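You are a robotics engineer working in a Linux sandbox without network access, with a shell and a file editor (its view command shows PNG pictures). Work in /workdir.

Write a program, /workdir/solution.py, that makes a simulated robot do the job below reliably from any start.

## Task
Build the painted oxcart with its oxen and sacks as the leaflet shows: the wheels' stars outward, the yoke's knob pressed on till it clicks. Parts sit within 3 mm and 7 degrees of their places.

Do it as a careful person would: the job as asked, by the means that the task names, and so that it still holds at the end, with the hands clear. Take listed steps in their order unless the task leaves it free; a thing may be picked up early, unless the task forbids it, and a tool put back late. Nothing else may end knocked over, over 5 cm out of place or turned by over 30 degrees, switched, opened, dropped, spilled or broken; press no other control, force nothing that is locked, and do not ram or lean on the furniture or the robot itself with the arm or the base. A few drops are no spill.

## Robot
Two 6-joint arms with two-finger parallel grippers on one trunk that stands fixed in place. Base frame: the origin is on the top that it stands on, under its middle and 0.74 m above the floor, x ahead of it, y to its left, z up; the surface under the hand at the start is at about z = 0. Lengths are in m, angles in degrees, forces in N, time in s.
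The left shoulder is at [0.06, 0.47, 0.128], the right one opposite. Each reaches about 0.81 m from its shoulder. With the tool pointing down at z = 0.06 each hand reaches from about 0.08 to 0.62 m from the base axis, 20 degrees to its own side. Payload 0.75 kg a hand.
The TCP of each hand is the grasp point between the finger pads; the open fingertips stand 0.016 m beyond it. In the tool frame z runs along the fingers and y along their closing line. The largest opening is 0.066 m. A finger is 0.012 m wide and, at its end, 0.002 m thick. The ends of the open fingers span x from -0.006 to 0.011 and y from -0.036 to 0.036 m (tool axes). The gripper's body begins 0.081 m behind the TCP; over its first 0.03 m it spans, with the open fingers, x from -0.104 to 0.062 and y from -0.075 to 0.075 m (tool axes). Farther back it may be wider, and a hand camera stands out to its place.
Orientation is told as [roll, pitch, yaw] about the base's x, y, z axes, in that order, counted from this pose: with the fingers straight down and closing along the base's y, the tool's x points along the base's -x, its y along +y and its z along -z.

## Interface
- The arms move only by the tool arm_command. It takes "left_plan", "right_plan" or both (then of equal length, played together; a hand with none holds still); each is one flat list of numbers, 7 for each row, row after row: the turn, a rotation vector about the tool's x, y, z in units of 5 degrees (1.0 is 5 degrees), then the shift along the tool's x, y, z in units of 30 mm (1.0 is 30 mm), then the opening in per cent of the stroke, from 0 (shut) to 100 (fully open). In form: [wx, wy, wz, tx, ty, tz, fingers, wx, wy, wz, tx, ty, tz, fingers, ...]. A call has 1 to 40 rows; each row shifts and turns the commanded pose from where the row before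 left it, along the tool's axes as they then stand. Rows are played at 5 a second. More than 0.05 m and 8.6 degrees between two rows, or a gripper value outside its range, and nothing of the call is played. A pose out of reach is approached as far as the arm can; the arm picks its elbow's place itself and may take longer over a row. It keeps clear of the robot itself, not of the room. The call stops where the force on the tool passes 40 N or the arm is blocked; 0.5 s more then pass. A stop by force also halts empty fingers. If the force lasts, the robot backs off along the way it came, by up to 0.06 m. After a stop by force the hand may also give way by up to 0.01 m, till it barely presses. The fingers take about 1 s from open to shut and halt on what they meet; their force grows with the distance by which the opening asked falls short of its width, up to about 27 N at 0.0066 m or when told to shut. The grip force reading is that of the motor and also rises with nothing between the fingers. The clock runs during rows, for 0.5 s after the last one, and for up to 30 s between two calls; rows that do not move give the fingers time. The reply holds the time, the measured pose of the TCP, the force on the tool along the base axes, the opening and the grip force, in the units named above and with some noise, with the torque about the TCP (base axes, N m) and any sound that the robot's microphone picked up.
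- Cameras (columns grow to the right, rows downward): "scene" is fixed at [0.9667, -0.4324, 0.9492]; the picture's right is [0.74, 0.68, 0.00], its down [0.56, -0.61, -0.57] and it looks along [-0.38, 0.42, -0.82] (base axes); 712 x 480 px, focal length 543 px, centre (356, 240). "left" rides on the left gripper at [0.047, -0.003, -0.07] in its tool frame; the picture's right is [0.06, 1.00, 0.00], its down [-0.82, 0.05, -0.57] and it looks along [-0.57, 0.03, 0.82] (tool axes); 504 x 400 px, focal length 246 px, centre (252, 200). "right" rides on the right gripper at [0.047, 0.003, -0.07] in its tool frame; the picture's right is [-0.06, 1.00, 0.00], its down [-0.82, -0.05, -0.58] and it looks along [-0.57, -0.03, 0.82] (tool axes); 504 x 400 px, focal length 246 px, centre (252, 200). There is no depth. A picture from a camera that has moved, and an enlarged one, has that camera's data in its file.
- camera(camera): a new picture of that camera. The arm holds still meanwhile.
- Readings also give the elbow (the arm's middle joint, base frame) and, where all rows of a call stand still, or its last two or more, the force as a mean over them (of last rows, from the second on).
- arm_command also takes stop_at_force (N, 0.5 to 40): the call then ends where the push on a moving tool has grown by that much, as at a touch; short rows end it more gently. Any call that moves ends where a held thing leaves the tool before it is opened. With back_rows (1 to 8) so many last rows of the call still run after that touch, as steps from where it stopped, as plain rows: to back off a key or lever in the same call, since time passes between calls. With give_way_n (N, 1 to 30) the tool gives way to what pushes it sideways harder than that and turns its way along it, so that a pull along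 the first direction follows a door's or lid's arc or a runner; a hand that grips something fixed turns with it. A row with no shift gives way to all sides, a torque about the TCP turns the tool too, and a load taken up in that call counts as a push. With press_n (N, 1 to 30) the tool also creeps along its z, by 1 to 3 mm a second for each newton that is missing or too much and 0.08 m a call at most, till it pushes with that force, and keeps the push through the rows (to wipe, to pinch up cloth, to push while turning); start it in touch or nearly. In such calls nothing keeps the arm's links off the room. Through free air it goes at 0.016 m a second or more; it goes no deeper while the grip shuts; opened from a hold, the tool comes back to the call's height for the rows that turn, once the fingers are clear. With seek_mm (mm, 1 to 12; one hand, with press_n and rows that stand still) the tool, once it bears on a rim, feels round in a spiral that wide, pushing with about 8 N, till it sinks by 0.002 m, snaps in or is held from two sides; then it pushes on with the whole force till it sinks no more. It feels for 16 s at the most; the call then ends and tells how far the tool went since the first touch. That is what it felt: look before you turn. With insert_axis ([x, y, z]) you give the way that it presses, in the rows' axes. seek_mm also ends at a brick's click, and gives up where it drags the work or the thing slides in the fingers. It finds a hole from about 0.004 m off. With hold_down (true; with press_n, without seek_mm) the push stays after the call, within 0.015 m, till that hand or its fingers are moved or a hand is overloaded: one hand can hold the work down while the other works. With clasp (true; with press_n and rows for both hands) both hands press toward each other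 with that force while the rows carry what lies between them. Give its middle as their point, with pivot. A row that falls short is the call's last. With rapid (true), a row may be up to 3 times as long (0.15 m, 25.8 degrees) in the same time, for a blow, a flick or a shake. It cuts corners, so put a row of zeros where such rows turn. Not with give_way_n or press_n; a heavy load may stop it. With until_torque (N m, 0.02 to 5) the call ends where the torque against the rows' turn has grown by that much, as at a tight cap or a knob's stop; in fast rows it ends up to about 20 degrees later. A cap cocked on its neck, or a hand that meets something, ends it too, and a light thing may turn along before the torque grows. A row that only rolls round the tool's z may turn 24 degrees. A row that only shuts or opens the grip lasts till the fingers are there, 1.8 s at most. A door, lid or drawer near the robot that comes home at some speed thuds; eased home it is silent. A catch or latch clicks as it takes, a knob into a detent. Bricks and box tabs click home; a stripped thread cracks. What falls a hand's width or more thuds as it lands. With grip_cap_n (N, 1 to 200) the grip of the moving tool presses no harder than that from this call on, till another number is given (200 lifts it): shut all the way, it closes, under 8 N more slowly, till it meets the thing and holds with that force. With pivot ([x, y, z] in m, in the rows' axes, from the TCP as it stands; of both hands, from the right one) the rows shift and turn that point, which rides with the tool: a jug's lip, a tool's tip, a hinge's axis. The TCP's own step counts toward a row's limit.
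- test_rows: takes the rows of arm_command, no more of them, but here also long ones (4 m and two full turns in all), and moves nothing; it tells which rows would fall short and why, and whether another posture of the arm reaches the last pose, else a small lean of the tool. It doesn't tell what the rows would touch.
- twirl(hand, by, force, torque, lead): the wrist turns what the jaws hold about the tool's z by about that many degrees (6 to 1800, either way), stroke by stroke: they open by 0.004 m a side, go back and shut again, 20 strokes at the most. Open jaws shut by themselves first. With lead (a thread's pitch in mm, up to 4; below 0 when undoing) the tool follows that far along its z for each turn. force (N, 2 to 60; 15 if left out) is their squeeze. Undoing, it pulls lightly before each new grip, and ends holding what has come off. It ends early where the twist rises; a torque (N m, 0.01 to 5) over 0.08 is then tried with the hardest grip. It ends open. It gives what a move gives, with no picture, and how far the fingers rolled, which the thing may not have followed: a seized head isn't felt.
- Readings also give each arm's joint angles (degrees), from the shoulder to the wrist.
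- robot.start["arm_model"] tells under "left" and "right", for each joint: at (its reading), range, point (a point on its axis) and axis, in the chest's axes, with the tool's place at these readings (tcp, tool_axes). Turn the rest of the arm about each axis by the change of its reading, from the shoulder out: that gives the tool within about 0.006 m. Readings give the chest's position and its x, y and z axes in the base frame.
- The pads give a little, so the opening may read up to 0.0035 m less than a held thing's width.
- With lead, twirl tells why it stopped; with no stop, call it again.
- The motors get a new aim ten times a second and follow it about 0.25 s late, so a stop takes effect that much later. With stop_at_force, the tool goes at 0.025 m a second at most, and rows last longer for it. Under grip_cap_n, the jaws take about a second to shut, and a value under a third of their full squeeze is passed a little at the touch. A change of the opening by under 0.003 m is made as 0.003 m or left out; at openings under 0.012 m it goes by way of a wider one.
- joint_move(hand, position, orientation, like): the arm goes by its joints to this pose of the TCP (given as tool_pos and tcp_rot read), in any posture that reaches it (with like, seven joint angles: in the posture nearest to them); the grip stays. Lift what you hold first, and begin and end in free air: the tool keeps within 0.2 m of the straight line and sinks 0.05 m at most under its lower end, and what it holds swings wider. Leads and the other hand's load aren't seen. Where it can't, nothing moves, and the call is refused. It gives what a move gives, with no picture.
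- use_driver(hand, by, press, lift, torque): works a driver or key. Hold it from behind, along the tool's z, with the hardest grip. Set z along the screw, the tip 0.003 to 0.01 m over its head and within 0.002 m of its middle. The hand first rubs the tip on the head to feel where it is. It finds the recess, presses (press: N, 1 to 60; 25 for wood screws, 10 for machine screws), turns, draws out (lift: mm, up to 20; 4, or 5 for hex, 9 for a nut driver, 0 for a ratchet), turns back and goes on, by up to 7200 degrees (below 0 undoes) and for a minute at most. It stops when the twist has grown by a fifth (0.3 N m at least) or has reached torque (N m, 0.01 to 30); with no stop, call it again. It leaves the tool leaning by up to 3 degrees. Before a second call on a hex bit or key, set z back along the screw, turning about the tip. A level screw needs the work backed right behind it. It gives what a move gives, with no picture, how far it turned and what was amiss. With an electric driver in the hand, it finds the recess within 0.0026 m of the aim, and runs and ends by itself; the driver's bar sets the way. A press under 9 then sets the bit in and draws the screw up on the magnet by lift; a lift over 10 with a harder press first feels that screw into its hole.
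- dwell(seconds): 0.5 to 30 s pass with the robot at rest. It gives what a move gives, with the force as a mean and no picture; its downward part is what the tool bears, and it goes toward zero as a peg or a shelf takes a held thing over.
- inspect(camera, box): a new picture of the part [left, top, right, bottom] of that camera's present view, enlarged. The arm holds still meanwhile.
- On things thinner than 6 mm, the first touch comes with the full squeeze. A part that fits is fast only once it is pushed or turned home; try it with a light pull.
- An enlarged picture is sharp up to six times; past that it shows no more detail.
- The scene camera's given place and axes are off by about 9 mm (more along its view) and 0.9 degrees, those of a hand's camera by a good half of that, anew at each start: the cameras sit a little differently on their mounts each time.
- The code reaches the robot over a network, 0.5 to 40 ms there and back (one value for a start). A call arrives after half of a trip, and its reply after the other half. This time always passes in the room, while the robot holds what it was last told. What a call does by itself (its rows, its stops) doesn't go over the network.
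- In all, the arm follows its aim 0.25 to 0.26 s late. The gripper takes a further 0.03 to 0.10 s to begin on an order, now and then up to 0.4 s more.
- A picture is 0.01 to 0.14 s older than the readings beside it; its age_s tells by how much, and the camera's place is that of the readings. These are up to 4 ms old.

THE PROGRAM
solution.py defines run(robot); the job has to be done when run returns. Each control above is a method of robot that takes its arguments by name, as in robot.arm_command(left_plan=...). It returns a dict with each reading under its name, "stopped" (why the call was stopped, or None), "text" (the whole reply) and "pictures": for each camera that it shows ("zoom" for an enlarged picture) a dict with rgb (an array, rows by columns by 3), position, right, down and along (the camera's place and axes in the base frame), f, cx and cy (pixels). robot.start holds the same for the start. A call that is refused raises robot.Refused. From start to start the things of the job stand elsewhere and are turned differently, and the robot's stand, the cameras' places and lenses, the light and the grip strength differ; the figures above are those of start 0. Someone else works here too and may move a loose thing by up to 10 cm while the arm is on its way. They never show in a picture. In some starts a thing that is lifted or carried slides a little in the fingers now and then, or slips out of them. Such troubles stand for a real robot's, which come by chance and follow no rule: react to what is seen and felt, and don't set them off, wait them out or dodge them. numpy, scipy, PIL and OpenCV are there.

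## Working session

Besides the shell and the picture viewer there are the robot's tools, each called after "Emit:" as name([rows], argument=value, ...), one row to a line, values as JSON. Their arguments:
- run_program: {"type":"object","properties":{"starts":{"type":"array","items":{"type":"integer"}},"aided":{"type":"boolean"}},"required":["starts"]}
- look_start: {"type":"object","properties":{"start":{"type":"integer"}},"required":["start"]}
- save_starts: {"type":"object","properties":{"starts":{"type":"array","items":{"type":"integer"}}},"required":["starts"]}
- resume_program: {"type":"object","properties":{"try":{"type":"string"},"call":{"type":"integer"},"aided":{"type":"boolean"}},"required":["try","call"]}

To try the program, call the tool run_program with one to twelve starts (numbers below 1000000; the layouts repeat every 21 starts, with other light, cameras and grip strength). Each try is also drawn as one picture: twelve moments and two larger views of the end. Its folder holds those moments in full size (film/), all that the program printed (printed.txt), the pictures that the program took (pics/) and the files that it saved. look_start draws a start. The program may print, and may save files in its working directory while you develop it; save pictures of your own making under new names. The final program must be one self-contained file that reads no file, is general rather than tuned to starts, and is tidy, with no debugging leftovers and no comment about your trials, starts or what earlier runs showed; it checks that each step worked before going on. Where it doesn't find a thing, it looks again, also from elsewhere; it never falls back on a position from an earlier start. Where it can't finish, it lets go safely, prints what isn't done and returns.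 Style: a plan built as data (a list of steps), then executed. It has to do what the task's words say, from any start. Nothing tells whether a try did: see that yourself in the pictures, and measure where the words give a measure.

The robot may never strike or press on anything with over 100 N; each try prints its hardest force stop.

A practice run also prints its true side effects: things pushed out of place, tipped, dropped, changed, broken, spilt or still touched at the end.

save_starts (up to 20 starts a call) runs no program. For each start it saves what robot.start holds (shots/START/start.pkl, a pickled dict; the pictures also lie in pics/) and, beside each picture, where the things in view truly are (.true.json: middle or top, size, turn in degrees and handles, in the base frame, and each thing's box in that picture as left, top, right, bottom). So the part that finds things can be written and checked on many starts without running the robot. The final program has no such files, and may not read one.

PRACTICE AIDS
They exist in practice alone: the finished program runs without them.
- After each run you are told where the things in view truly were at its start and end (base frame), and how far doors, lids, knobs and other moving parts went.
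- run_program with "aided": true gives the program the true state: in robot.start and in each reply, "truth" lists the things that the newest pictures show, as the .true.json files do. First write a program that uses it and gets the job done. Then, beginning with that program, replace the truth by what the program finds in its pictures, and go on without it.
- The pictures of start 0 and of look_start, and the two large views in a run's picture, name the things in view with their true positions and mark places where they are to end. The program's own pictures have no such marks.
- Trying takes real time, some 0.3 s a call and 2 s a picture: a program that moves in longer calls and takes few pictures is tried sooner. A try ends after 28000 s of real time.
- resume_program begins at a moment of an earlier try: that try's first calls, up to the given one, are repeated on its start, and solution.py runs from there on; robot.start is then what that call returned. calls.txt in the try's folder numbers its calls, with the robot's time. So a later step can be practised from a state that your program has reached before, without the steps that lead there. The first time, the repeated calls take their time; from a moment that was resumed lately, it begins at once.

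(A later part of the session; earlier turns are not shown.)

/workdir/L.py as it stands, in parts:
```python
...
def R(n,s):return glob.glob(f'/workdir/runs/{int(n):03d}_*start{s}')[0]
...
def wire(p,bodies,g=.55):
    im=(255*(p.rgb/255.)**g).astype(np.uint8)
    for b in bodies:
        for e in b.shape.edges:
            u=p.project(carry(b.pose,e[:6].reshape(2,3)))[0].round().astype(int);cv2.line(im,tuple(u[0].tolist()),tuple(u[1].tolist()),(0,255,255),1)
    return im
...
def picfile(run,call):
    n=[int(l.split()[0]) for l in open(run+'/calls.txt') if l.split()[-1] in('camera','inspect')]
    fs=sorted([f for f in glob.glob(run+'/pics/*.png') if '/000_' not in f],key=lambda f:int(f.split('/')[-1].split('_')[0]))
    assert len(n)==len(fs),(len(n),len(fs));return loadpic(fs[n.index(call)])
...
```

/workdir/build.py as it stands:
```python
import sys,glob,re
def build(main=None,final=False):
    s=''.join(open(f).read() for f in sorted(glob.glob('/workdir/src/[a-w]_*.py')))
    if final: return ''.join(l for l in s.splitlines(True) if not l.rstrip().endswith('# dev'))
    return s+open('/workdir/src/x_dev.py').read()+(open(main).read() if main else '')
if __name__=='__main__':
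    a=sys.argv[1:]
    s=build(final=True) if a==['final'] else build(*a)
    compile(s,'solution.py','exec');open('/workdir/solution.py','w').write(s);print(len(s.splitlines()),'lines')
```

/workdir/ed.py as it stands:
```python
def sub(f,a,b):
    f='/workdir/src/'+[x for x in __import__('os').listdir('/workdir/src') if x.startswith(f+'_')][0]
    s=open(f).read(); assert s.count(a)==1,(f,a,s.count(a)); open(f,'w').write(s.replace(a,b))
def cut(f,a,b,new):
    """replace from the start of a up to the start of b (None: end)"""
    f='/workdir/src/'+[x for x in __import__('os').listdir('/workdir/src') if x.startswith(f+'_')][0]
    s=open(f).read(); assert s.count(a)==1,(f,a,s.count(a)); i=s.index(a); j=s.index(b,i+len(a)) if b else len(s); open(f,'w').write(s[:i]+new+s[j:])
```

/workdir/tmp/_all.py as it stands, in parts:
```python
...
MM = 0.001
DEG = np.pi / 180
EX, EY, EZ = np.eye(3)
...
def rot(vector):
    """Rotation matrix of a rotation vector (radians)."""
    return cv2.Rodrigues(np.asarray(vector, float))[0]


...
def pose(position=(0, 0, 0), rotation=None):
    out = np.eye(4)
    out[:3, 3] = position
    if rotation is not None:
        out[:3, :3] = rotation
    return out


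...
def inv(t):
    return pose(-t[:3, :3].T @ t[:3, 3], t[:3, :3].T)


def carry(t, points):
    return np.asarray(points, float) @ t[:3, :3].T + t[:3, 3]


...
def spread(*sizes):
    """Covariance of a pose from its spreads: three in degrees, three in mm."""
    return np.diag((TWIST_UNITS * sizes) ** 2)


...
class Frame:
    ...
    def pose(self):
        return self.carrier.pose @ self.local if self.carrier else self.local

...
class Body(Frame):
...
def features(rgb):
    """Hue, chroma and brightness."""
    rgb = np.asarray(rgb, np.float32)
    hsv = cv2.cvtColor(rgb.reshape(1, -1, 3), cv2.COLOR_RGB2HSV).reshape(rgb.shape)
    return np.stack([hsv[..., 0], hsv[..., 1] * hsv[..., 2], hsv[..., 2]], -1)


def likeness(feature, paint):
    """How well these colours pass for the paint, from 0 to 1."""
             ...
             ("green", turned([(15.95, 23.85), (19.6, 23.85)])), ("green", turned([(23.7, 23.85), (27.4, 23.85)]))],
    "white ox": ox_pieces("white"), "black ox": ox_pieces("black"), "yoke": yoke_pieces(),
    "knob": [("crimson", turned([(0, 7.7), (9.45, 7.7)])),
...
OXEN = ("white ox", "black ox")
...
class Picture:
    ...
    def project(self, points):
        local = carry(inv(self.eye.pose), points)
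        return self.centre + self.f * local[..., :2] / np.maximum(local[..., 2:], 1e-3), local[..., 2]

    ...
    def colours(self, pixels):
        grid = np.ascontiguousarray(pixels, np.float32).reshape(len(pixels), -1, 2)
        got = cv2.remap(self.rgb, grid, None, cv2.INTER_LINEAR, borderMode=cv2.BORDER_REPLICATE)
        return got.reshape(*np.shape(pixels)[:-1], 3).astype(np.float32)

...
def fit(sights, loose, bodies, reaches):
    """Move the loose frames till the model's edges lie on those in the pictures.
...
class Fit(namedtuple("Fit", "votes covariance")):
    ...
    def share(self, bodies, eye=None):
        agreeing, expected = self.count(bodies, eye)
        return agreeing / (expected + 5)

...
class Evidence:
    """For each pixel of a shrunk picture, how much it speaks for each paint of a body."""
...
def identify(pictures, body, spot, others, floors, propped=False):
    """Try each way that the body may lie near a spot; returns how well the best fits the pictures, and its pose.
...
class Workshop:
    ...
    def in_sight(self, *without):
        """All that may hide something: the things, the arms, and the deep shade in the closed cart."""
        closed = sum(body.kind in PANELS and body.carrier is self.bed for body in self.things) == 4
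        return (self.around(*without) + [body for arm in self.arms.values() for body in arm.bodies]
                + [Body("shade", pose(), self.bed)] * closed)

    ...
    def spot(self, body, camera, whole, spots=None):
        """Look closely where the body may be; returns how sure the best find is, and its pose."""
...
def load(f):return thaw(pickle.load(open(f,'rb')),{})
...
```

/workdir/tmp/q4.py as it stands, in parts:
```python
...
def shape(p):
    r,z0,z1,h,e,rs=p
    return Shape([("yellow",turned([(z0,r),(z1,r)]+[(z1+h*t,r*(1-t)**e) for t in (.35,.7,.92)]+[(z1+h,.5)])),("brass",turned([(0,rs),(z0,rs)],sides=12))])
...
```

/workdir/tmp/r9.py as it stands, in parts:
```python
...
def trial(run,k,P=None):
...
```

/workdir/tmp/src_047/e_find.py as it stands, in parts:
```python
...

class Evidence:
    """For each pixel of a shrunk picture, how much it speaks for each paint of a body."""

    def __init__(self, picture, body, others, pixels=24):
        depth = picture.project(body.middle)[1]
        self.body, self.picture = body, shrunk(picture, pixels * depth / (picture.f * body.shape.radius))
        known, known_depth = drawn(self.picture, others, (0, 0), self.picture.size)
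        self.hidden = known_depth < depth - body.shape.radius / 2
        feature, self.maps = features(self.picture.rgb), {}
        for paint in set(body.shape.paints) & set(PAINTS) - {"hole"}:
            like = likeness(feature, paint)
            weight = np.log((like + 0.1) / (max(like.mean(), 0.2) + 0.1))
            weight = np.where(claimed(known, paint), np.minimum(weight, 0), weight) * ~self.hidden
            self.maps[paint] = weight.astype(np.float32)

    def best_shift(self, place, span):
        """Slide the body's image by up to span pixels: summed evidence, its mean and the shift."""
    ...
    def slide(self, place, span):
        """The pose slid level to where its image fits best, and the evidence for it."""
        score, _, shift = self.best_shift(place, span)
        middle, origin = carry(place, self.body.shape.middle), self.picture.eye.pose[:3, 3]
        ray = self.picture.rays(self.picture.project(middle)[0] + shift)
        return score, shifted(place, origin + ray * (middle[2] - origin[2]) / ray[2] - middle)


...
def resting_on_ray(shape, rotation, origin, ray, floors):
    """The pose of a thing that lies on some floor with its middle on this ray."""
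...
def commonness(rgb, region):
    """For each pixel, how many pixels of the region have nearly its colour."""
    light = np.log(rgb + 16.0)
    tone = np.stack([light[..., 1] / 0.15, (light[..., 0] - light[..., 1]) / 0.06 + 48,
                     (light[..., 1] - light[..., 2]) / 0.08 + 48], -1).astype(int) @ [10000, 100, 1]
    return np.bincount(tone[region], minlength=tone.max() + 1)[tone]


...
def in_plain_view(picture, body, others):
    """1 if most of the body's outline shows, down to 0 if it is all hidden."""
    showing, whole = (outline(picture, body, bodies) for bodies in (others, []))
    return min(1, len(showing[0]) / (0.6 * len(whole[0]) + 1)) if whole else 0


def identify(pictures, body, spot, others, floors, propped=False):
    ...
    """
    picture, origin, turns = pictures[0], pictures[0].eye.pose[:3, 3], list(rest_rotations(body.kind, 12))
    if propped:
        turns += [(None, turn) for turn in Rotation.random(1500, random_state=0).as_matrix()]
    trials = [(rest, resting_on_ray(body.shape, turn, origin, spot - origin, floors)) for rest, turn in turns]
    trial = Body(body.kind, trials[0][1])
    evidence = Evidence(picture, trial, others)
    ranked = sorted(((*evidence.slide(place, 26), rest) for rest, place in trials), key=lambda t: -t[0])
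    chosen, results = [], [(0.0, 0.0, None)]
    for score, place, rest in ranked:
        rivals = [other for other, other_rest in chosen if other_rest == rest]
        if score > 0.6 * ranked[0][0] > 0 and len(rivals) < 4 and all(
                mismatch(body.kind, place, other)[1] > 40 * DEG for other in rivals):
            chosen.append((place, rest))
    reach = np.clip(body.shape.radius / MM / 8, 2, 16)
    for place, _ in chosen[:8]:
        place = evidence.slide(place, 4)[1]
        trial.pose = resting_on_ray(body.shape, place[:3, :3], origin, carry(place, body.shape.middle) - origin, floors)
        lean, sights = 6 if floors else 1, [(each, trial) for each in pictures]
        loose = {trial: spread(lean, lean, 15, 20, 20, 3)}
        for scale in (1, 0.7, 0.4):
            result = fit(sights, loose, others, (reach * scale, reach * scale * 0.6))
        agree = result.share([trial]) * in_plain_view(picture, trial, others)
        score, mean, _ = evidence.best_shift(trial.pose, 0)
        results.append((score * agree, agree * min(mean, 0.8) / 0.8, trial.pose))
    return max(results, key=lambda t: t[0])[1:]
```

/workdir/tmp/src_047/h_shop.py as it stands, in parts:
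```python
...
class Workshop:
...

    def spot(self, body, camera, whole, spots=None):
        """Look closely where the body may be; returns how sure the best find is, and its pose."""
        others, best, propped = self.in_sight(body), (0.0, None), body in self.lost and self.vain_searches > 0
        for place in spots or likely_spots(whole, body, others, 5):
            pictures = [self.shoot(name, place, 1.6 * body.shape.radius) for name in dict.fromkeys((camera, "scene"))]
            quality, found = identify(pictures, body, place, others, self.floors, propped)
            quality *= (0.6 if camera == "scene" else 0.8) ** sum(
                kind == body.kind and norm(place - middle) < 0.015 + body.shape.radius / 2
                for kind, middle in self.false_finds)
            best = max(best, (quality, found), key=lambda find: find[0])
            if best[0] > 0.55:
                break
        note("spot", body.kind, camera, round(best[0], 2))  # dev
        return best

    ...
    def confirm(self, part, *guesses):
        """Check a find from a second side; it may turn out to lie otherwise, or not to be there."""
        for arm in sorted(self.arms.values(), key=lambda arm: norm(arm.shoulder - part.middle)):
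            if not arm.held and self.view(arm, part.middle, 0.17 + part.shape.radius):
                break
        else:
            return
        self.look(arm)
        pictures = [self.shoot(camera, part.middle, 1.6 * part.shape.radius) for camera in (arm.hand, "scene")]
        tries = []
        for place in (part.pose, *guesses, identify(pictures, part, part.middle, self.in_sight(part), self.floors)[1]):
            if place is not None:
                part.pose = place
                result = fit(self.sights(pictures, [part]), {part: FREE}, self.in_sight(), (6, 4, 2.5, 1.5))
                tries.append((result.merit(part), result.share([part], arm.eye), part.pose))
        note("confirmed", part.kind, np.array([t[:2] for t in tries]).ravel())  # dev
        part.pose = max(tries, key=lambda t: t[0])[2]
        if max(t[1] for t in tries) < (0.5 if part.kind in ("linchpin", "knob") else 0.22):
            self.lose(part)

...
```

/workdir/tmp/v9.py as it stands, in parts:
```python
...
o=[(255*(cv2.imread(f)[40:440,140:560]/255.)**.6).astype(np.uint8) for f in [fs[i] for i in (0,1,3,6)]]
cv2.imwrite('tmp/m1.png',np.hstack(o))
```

```bash
cd /workdir; grep -n "^PAINTS" -A42 src/*.py | cut -d- -f3- | cut -c1-160; cat > tmp/t22.py <<'E'
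from L import *
run=R(47,138);o=[]
for k,c,c2 in ((180,1796,1797),(181,1811,1812)):
    shop,arm,P,marks,parts,tr=load(f'{run}/look{k}.pkl')
    pics=[Picture(picfile(run,c),arm.eye),Picture(picfile(run,c2),shop.scene)]
    ox=shop.lost[0];spot=np.array([0.483,-0.075,0.029]);others=shop.in_sight(ox)
    for p in pics:
        q,pl=identify([p]+[x for x in pics if x is not p],ox,spot,others,shop.floors);print(q,None if pl is None else carry(pl,ox.shape.middle))
        t=Body('white ox',pose(spot-ox.shape.middle));e=Evidence(p,t,others)
        im=wire(p,[Body('white ox',pl)] if pl is not None else [])
        row=[cv2.resize(im,(400,300))]
        for n in ('white','green'):
            if n in e.maps:row.append(cv2.resize(np.clip(128+100*e.maps[n],0,255).astype(np.uint8)[...,None].repeat(3,2),(400,300),interpolation=0))
        o.append(np.vstack(row));print(list(e.maps), features(p.colours(p.project(spot[None])[0])), features(p.colours(p.project(spot[None]+[-.02,-.08,-.02])[0])))
cv2.imwrite('tmp/m1.png',np.hstack(o)[:,:,::-1])
E
./py tmp/t22.py
```

```text
src/b_shape.py:144:PAINTS = {
    "red": (7, 18, 0.5, 1, 55, 255), "crimson": (-12, 5, 0.5, 1, 45, 255),
    "yellow": (38, 54, 0.68, 1, 55, 255), "brass": (33, 50, 0.6, 1, 30, 255),
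    "green": (100, 175, 0.3, 1, 12, 160), "blue": (200, 250, 0.25, 1, 15, 220),
    "tan": (31, 42, 0.42, 0.7, 55, 220), "wood": (23, 33, 0.45, 0.85, 40, 220),
    "plate": (12, 25, 0.3, 0.9, 20, 95), "felt": (40, 170, 0, 0.27, 55, 200),
    "white": (20, 90, 0, 0.3, 120, 255), "black": (-180, 180, 0, 0.33, 0, 55),
    "finger": (-180, 180, 0, 0.45, 0, 90), "hole": (-180, 180, 0, 1, 0, 80),
    "star": (-180, 180, 0, 1, 90, 255), "page": (20, 90, 0, 0.3, 100, 255), "sheen": (20, 58, 0.45, 1, 22, 255)}


def features(rgb):
    """Hue, chroma and brightness."""
    rgb = np.asarray(rgb, np.float32)
    hsv = cv2.cvtColor(rgb.reshape(1, -1, 3), cv2.COLOR_RGB2HSV).reshape(rgb.shape)
    return np.stack([hsv[..., 0], hsv[..., 1] * hsv[..., 2], hsv[..., 2]], -1)


def likeness(feature, paint):
    """How well these colours pass for the paint, from 0 to 1."""
    hue, chroma, value = np.moveaxis(feature, -1, 0)
    h0, h1, s0, s1, v0, v1 = PAINTS[paint]
    off_hue = np.maximum(np.abs((hue - (h0 + h1) / 2 + 180) % 360 - 180) - (h1 - h0) / 2, 0)
    saturation = chroma / (value + 8)
    off = ((off_hue / (1.2 + 130 / (chroma + 1))) ** 2
           + ((saturation - np.clip(saturation, s0, s1)) / 0.08) ** 2
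           + (np.log((value + 8) / (np.clip(value, v0, v1) + 8)) / 0.22) ** 2)
    return 1 / (1 + off / 3) ** 2
0.1405831883744438 [ 0.43 -0.1   0.03]
[np.str_('white'), np.str_('green')] [[ 30.  34. 184.]] [[ 43.2  25.  119. ]]
0.16827502890544777 [ 0.44 -0.12  0.  ]
[np.str_('white'), np.str_('green')] [[ 38.18  22.   108.  ]] [[ 48.46  26.   117.  ]]
0.02109990700295097 [ 0.45 -0.18  0.05]
[np.str_('white'), np.str_('green')] [[ 28.24  51.   160.  ]] [[ 39.43  35.   134.  ]]
0.084553169280993 [ 0.44 -0.12  0.02]
[np.str_('white'), np.str_('green')] [[ 32.73  22.   107.  ]] [[ 45.6  25.  115. ]]
```

View /workdir/tmp/m1.png

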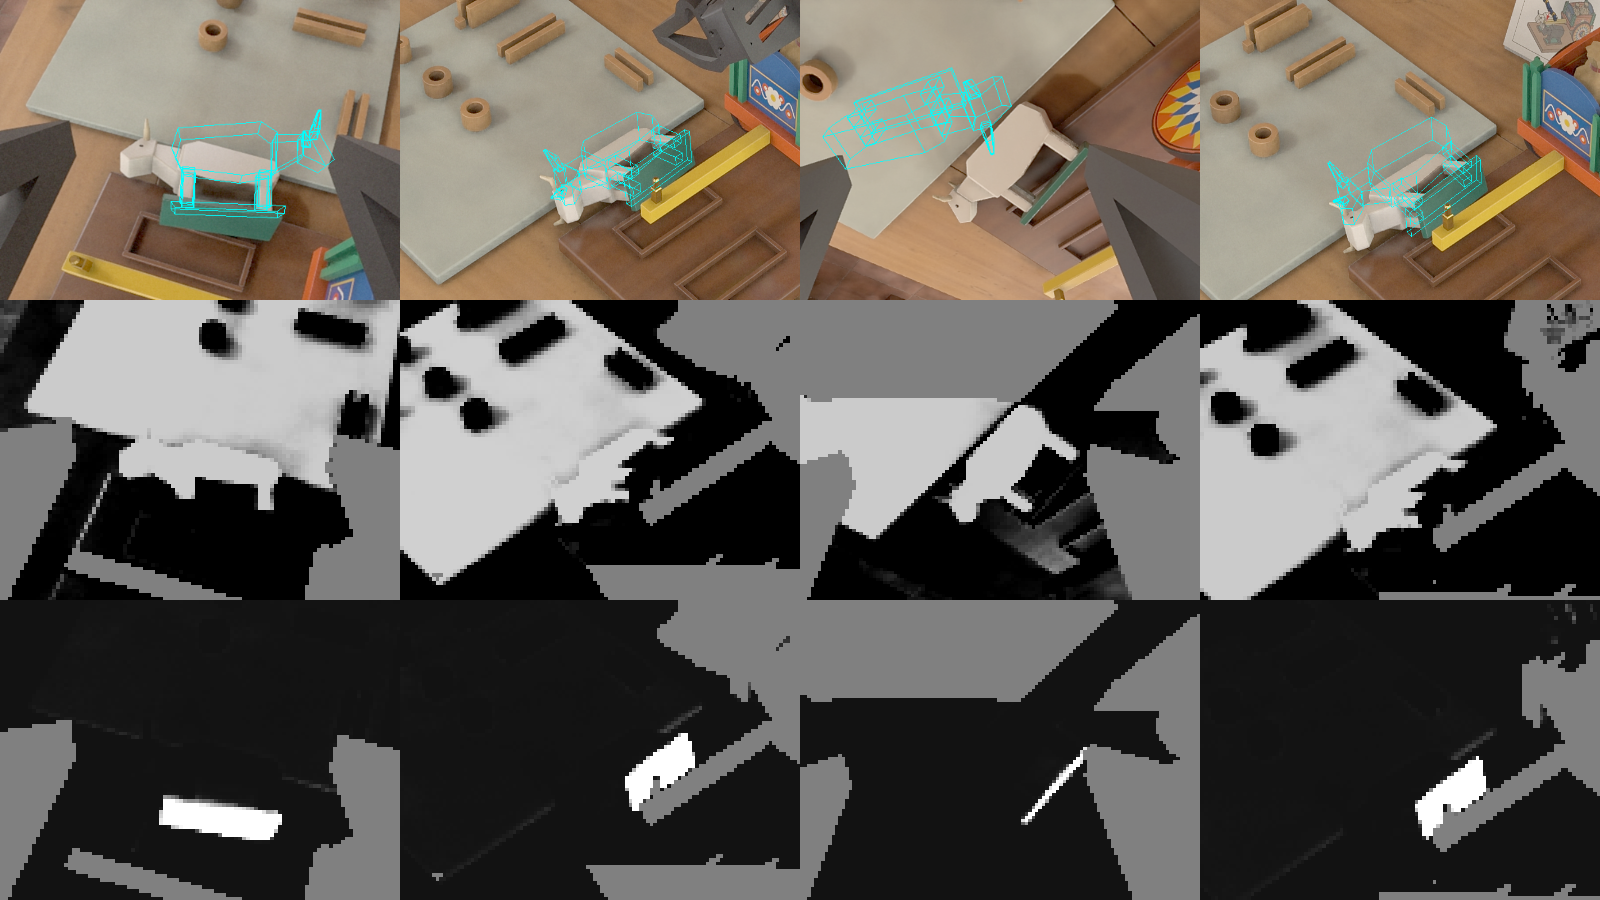

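```bash
cd /workdir; cat > tmp/ed12.py <<'E'
from ed import *
sub('e','''class Evidence:
''','''def tones(rgb):
    """Brightness and two tints, each in steps that can just be told apart."""
    light = np.log(rgb + 16.0)
    return np.dstack([light[..., 1], light[..., :2] - light[..., 1:]]) / [0.15, 0.06, 0.08]


def unlike_felt(rgb, felt):
    """The felt passes for white; this is 0 where a pixel has the colour of a wide stretch of it, else up to 1."""
    if felt.sum() < 800:
        return 1.0
    off = (tones(rgb) - np.median(tones(rgb)[felt], 0)) * [0.45, 2, 0]
    return 1 - np.exp(-np.sum(off ** 2, -1))


class Evidence:
''')
sub('e','''            like = likeness(feature, paint)
            weight''','''            like = likeness(feature, paint) * unlike_felt(self.picture.rgb, (known == "felt") & (paint == "white"))
            weight''')
cut('e','''    light = np.log(rgb + 16.0)
    tone = np.stack''','''    return np.bincount''','''    tone = (tones(rgb) + [0, 48, 48]).astype(int) @ [10000, 100, 1]
''')
E
PYTHONPATH=. python3 tmp/ed12.py; grep -n -A5 "^def commonness" src/e_find.py; sed -i 's/others,shop.floors);print/others,shop.floors,len(sys.argv)>1);print/' tmp/t22.py; ./py tmp/t22.py 1 | grep -v str_;  ./py tmp/t22.py | grep -v str_
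```

```text
111:def commonness(rgb, region):
112-    """For each pixel, how many pixels of the region have nearly its colour."""
113-    tone = (tones(rgb) + [0, 48, 48]).astype(int) @ [10000, 100, 1]
114-    return np.bincount(tone[region], minlength=tone.max() + 1)[tone]
115-
116-
0.632398753894081 [ 0.47 -0.08  0.03]
0.3251533742331288 [ 0.46 -0.09  0.02]
0.2910958904109589 [ 0.47 -0.08  0.02]
0.4169184290030212 [ 0.48 -0.08  0.04]
0.32831325301204817 [ 0.47 -0.08  0.03]
0.14805122355746614 [ 0.46 -0.1   0.02]
0.2910958904109589 [ 0.47 -0.08  0.02]
0.3575949367088608 [ 0.46 -0.1   0.02]
```

View /workdir/tmp/m1.png

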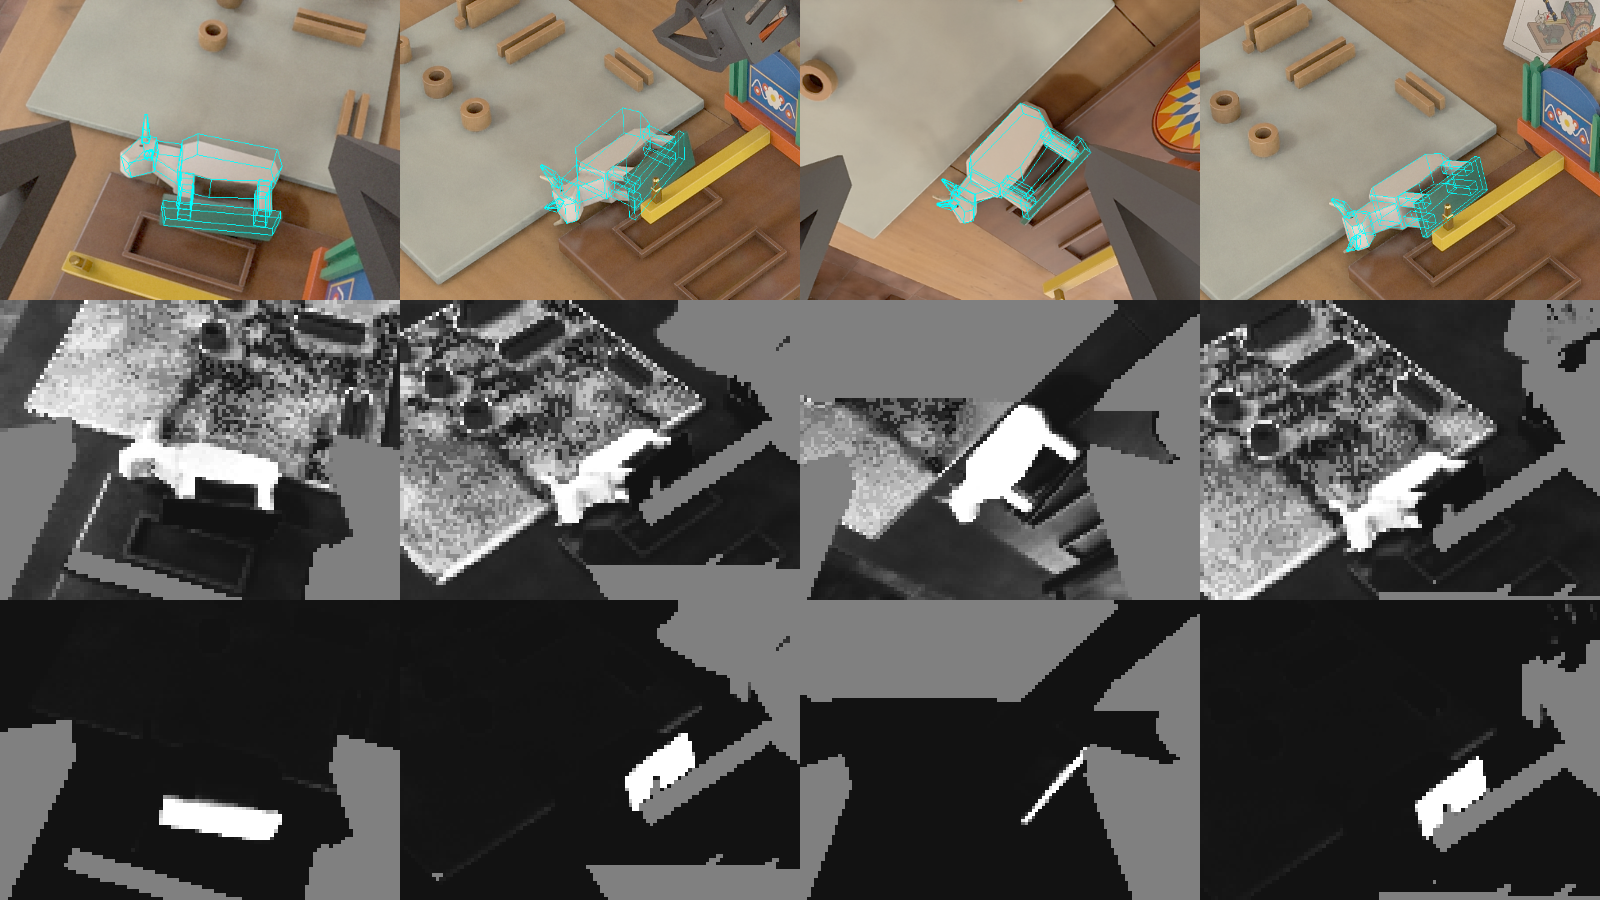

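```bash
cd /workdir; cat > tmp/ed13.py <<'E'
from ed import *
sub('e','''    return 1 - np.exp(-np.sum(off ** 2, -1))
''','''    return (1 - np.exp(-np.sum(off ** 2, -1))) ** 2
''')
sub('e','''    chosen, results = [], [(0.0, 0.0, None)]
    for score''','''    chosen, results, reach = [], [(0.0, 0.0, None)], np.clip(body.shape.radius / MM / 8, 2, 16)

    def fitted(place):
        trial.pose, lean = place, 6 if floors else 1
        loose, sights = {trial: spread(lean, lean, 15, 20, 20, 3)}, [(each, trial) for each in pictures]
        for scale in (1, 0.7, 0.4):
            result = fit(sights, loose, others, (reach * scale, reach * scale * 0.6))
        agree = result.share([trial]) * in_plain_view(picture, trial, others)
        total, mean, _ = evidence.best_shift(trial.pose, 0)
        return total * agree, agree * min(mean, 0.8) / 0.8, trial.pose

    for score''')
s=open('src/e_find.py').read();i=s.index("    reach = np.clip(body.shape.radius / MM / 8, 2, 16)\n")
s=s[:i]+'''    for place, _ in chosen[:8]:
        place = evidence.slide(place, 4)[1]
        ray = carry(place, body.shape.middle) - origin
        results.append(fitted(resting_on_ray(body.shape, place[:3, :3], origin, ray, floors)))
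    middle = pose(body.shape.middle)
    for angle, axis in itertools.product((20, -20, 10, -10), (EX, EY, EZ)):
        _, quality, place = max(results, key=lambda t: t[0])
        if propped and 0.12 < quality < 0.7:
            results.append(fitted(place @ middle @ pose(rotation=rot(axis * angle * DEG)) @ inv(middle)))
    return max(results, key=lambda t: t[0])[1:]
'''
open('src/e_find.py','w').write(s)
sub('h','''        tries = []
        for place in (part.pose, *guesses, identify(pictures, part, part.middle, self.in_sight(part), self.floors)[1]):
''','''        afresh = identify(pictures, part, part.middle, self.in_sight(part), self.floors, self.may_be_propped(part))[1]
        tries = []
        for place in (part.pose, *guesses, afresh):
''')
sub('h','''    def spot(self, body''','''    def may_be_propped(self, part):
        return self.vain_searches > 0 or part.kind in OXEN and part in self.mislaid

    def spot(self, body''')
sub('h','body in self.lost and self.vain_searches > 0','body in self.lost and self.may_be_propped(body)')
E
PYTHONPATH=. python3 tmp/ed13.py; time ./py tmp/t22.py 1 | grep -v str_; sed -n 1,46p src/h_shop.py; cat tmp/o4.py
```

```text
0.641557553846888 [ 0.47 -0.08  0.03]
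0.6542056074766354 [ 0.47 -0.08  0.03]
0.5117647058823529 [ 0.47 -0.09  0.03]
0.5236686390532544 [ 0.47 -0.09  0.03]


# ---------------------------------------------------------------- what stands where

ON_TABLE = spread(0.01, 0.01, 10, 30, 30, 0.01)
FREE = spread(4, 4, 6, 5, 5, 2)
PANELS = ("side", "gate")
RACKED = ("wheel", "stake", *PANELS)
SNUG = ("linchpin", "stake", "yoke", *PANELS)
LOOSE_KINDS = ("white ox", "black ox", "yoke", "sack", "sack", "linchpin", "linchpin", "knob")
# Where a hand's camera is pointed, on its own side, to cover the table.
SEARCH_SPOTS = ((0.45, 0.36), (0.48, 0.14), (0.6, 0.34), (0.45, 0.52), (0.34, 0.12))


class Workshop:
    """The arms, the cameras and a model of the things on the table, kept true by looking."""

    def __init__(self, robot):
        self.robot, shots = robot, robot.start["pictures"]
        self.arms = {hand: Arm(robot, hand) for hand in SIDE}
        self.scene = Frame(camera_pose(shots["scene"]))
        self.views = {hand: Picture(shots[hand], arm.eye) for hand, arm in self.arms.items()}
        self.views["scene"] = Picture(shots["scene"], self.scene)
        self.bed, self.leaflet, self.floors, self.things, self.lost = Body("bed"), Body("leaflet"), [], [], []
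        self.homes, self.false_finds, self.vain_searches = {}, [], 0

    def around(self, *without):
        return [body for body in self.things if body not in without]

    def in_sight(self, *without):
        """All that may hide something: the things, the arms, and the deep shade in the closed cart."""
        closed = sum(body.kind in PANELS and body.carrier is self.bed for body in self.things) == 4
        return (self.around(*without) + [body for arm in self.arms.values() for body in arm.bodies]
                + [Body("shade", pose(), self.bed)] * closed)

    def loose_parts(self):
        return [body for body in self.things if KINDS[body.kind].holds and body.carrier is None]

    def other(self, arm):
        return self.arms[OTHER[arm.hand]]

    def leaflet_shift(self):
        """How far the leaflet's foot and middle are from where they stood."""
        spots = [0 * EX, -0.125 * EX]
        return carry(self.leaflet.pose, spots) - carry(self.homes[self.leaflet], spots)

import glob,re,sys
for d in sorted(glob.glob('runs/0[34][189]_*')):
    cur=None;o=[]
    for l in open(d+'/out.txt'):
        if 'STEP' in l:cur=re.search(r'STEP PUT (\w+) ox  ([LR])',l);tr=[]
        if m:=re.search(r'look(\d+)',l):lk=m[1];sh=l.split()[-1]
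        if cur and ' try ' in l:tr.append(l.split()[4]+'/'+l.rsplit('[',1)[1].split()[0])
        if cur and 'left at' in l:o.append(f"{cur[1][0]}{lk} {' '.join(tr)} "+re.sub(r'(\.\d)\d',r'\1',re.sub(' +',' ',l.split('left at')[1].strip())))
    print(d[5:].replace('_start',':'),' | '.join(o))
real	0m20.634s
user	0m20.531s
sys	0m0.104s
```

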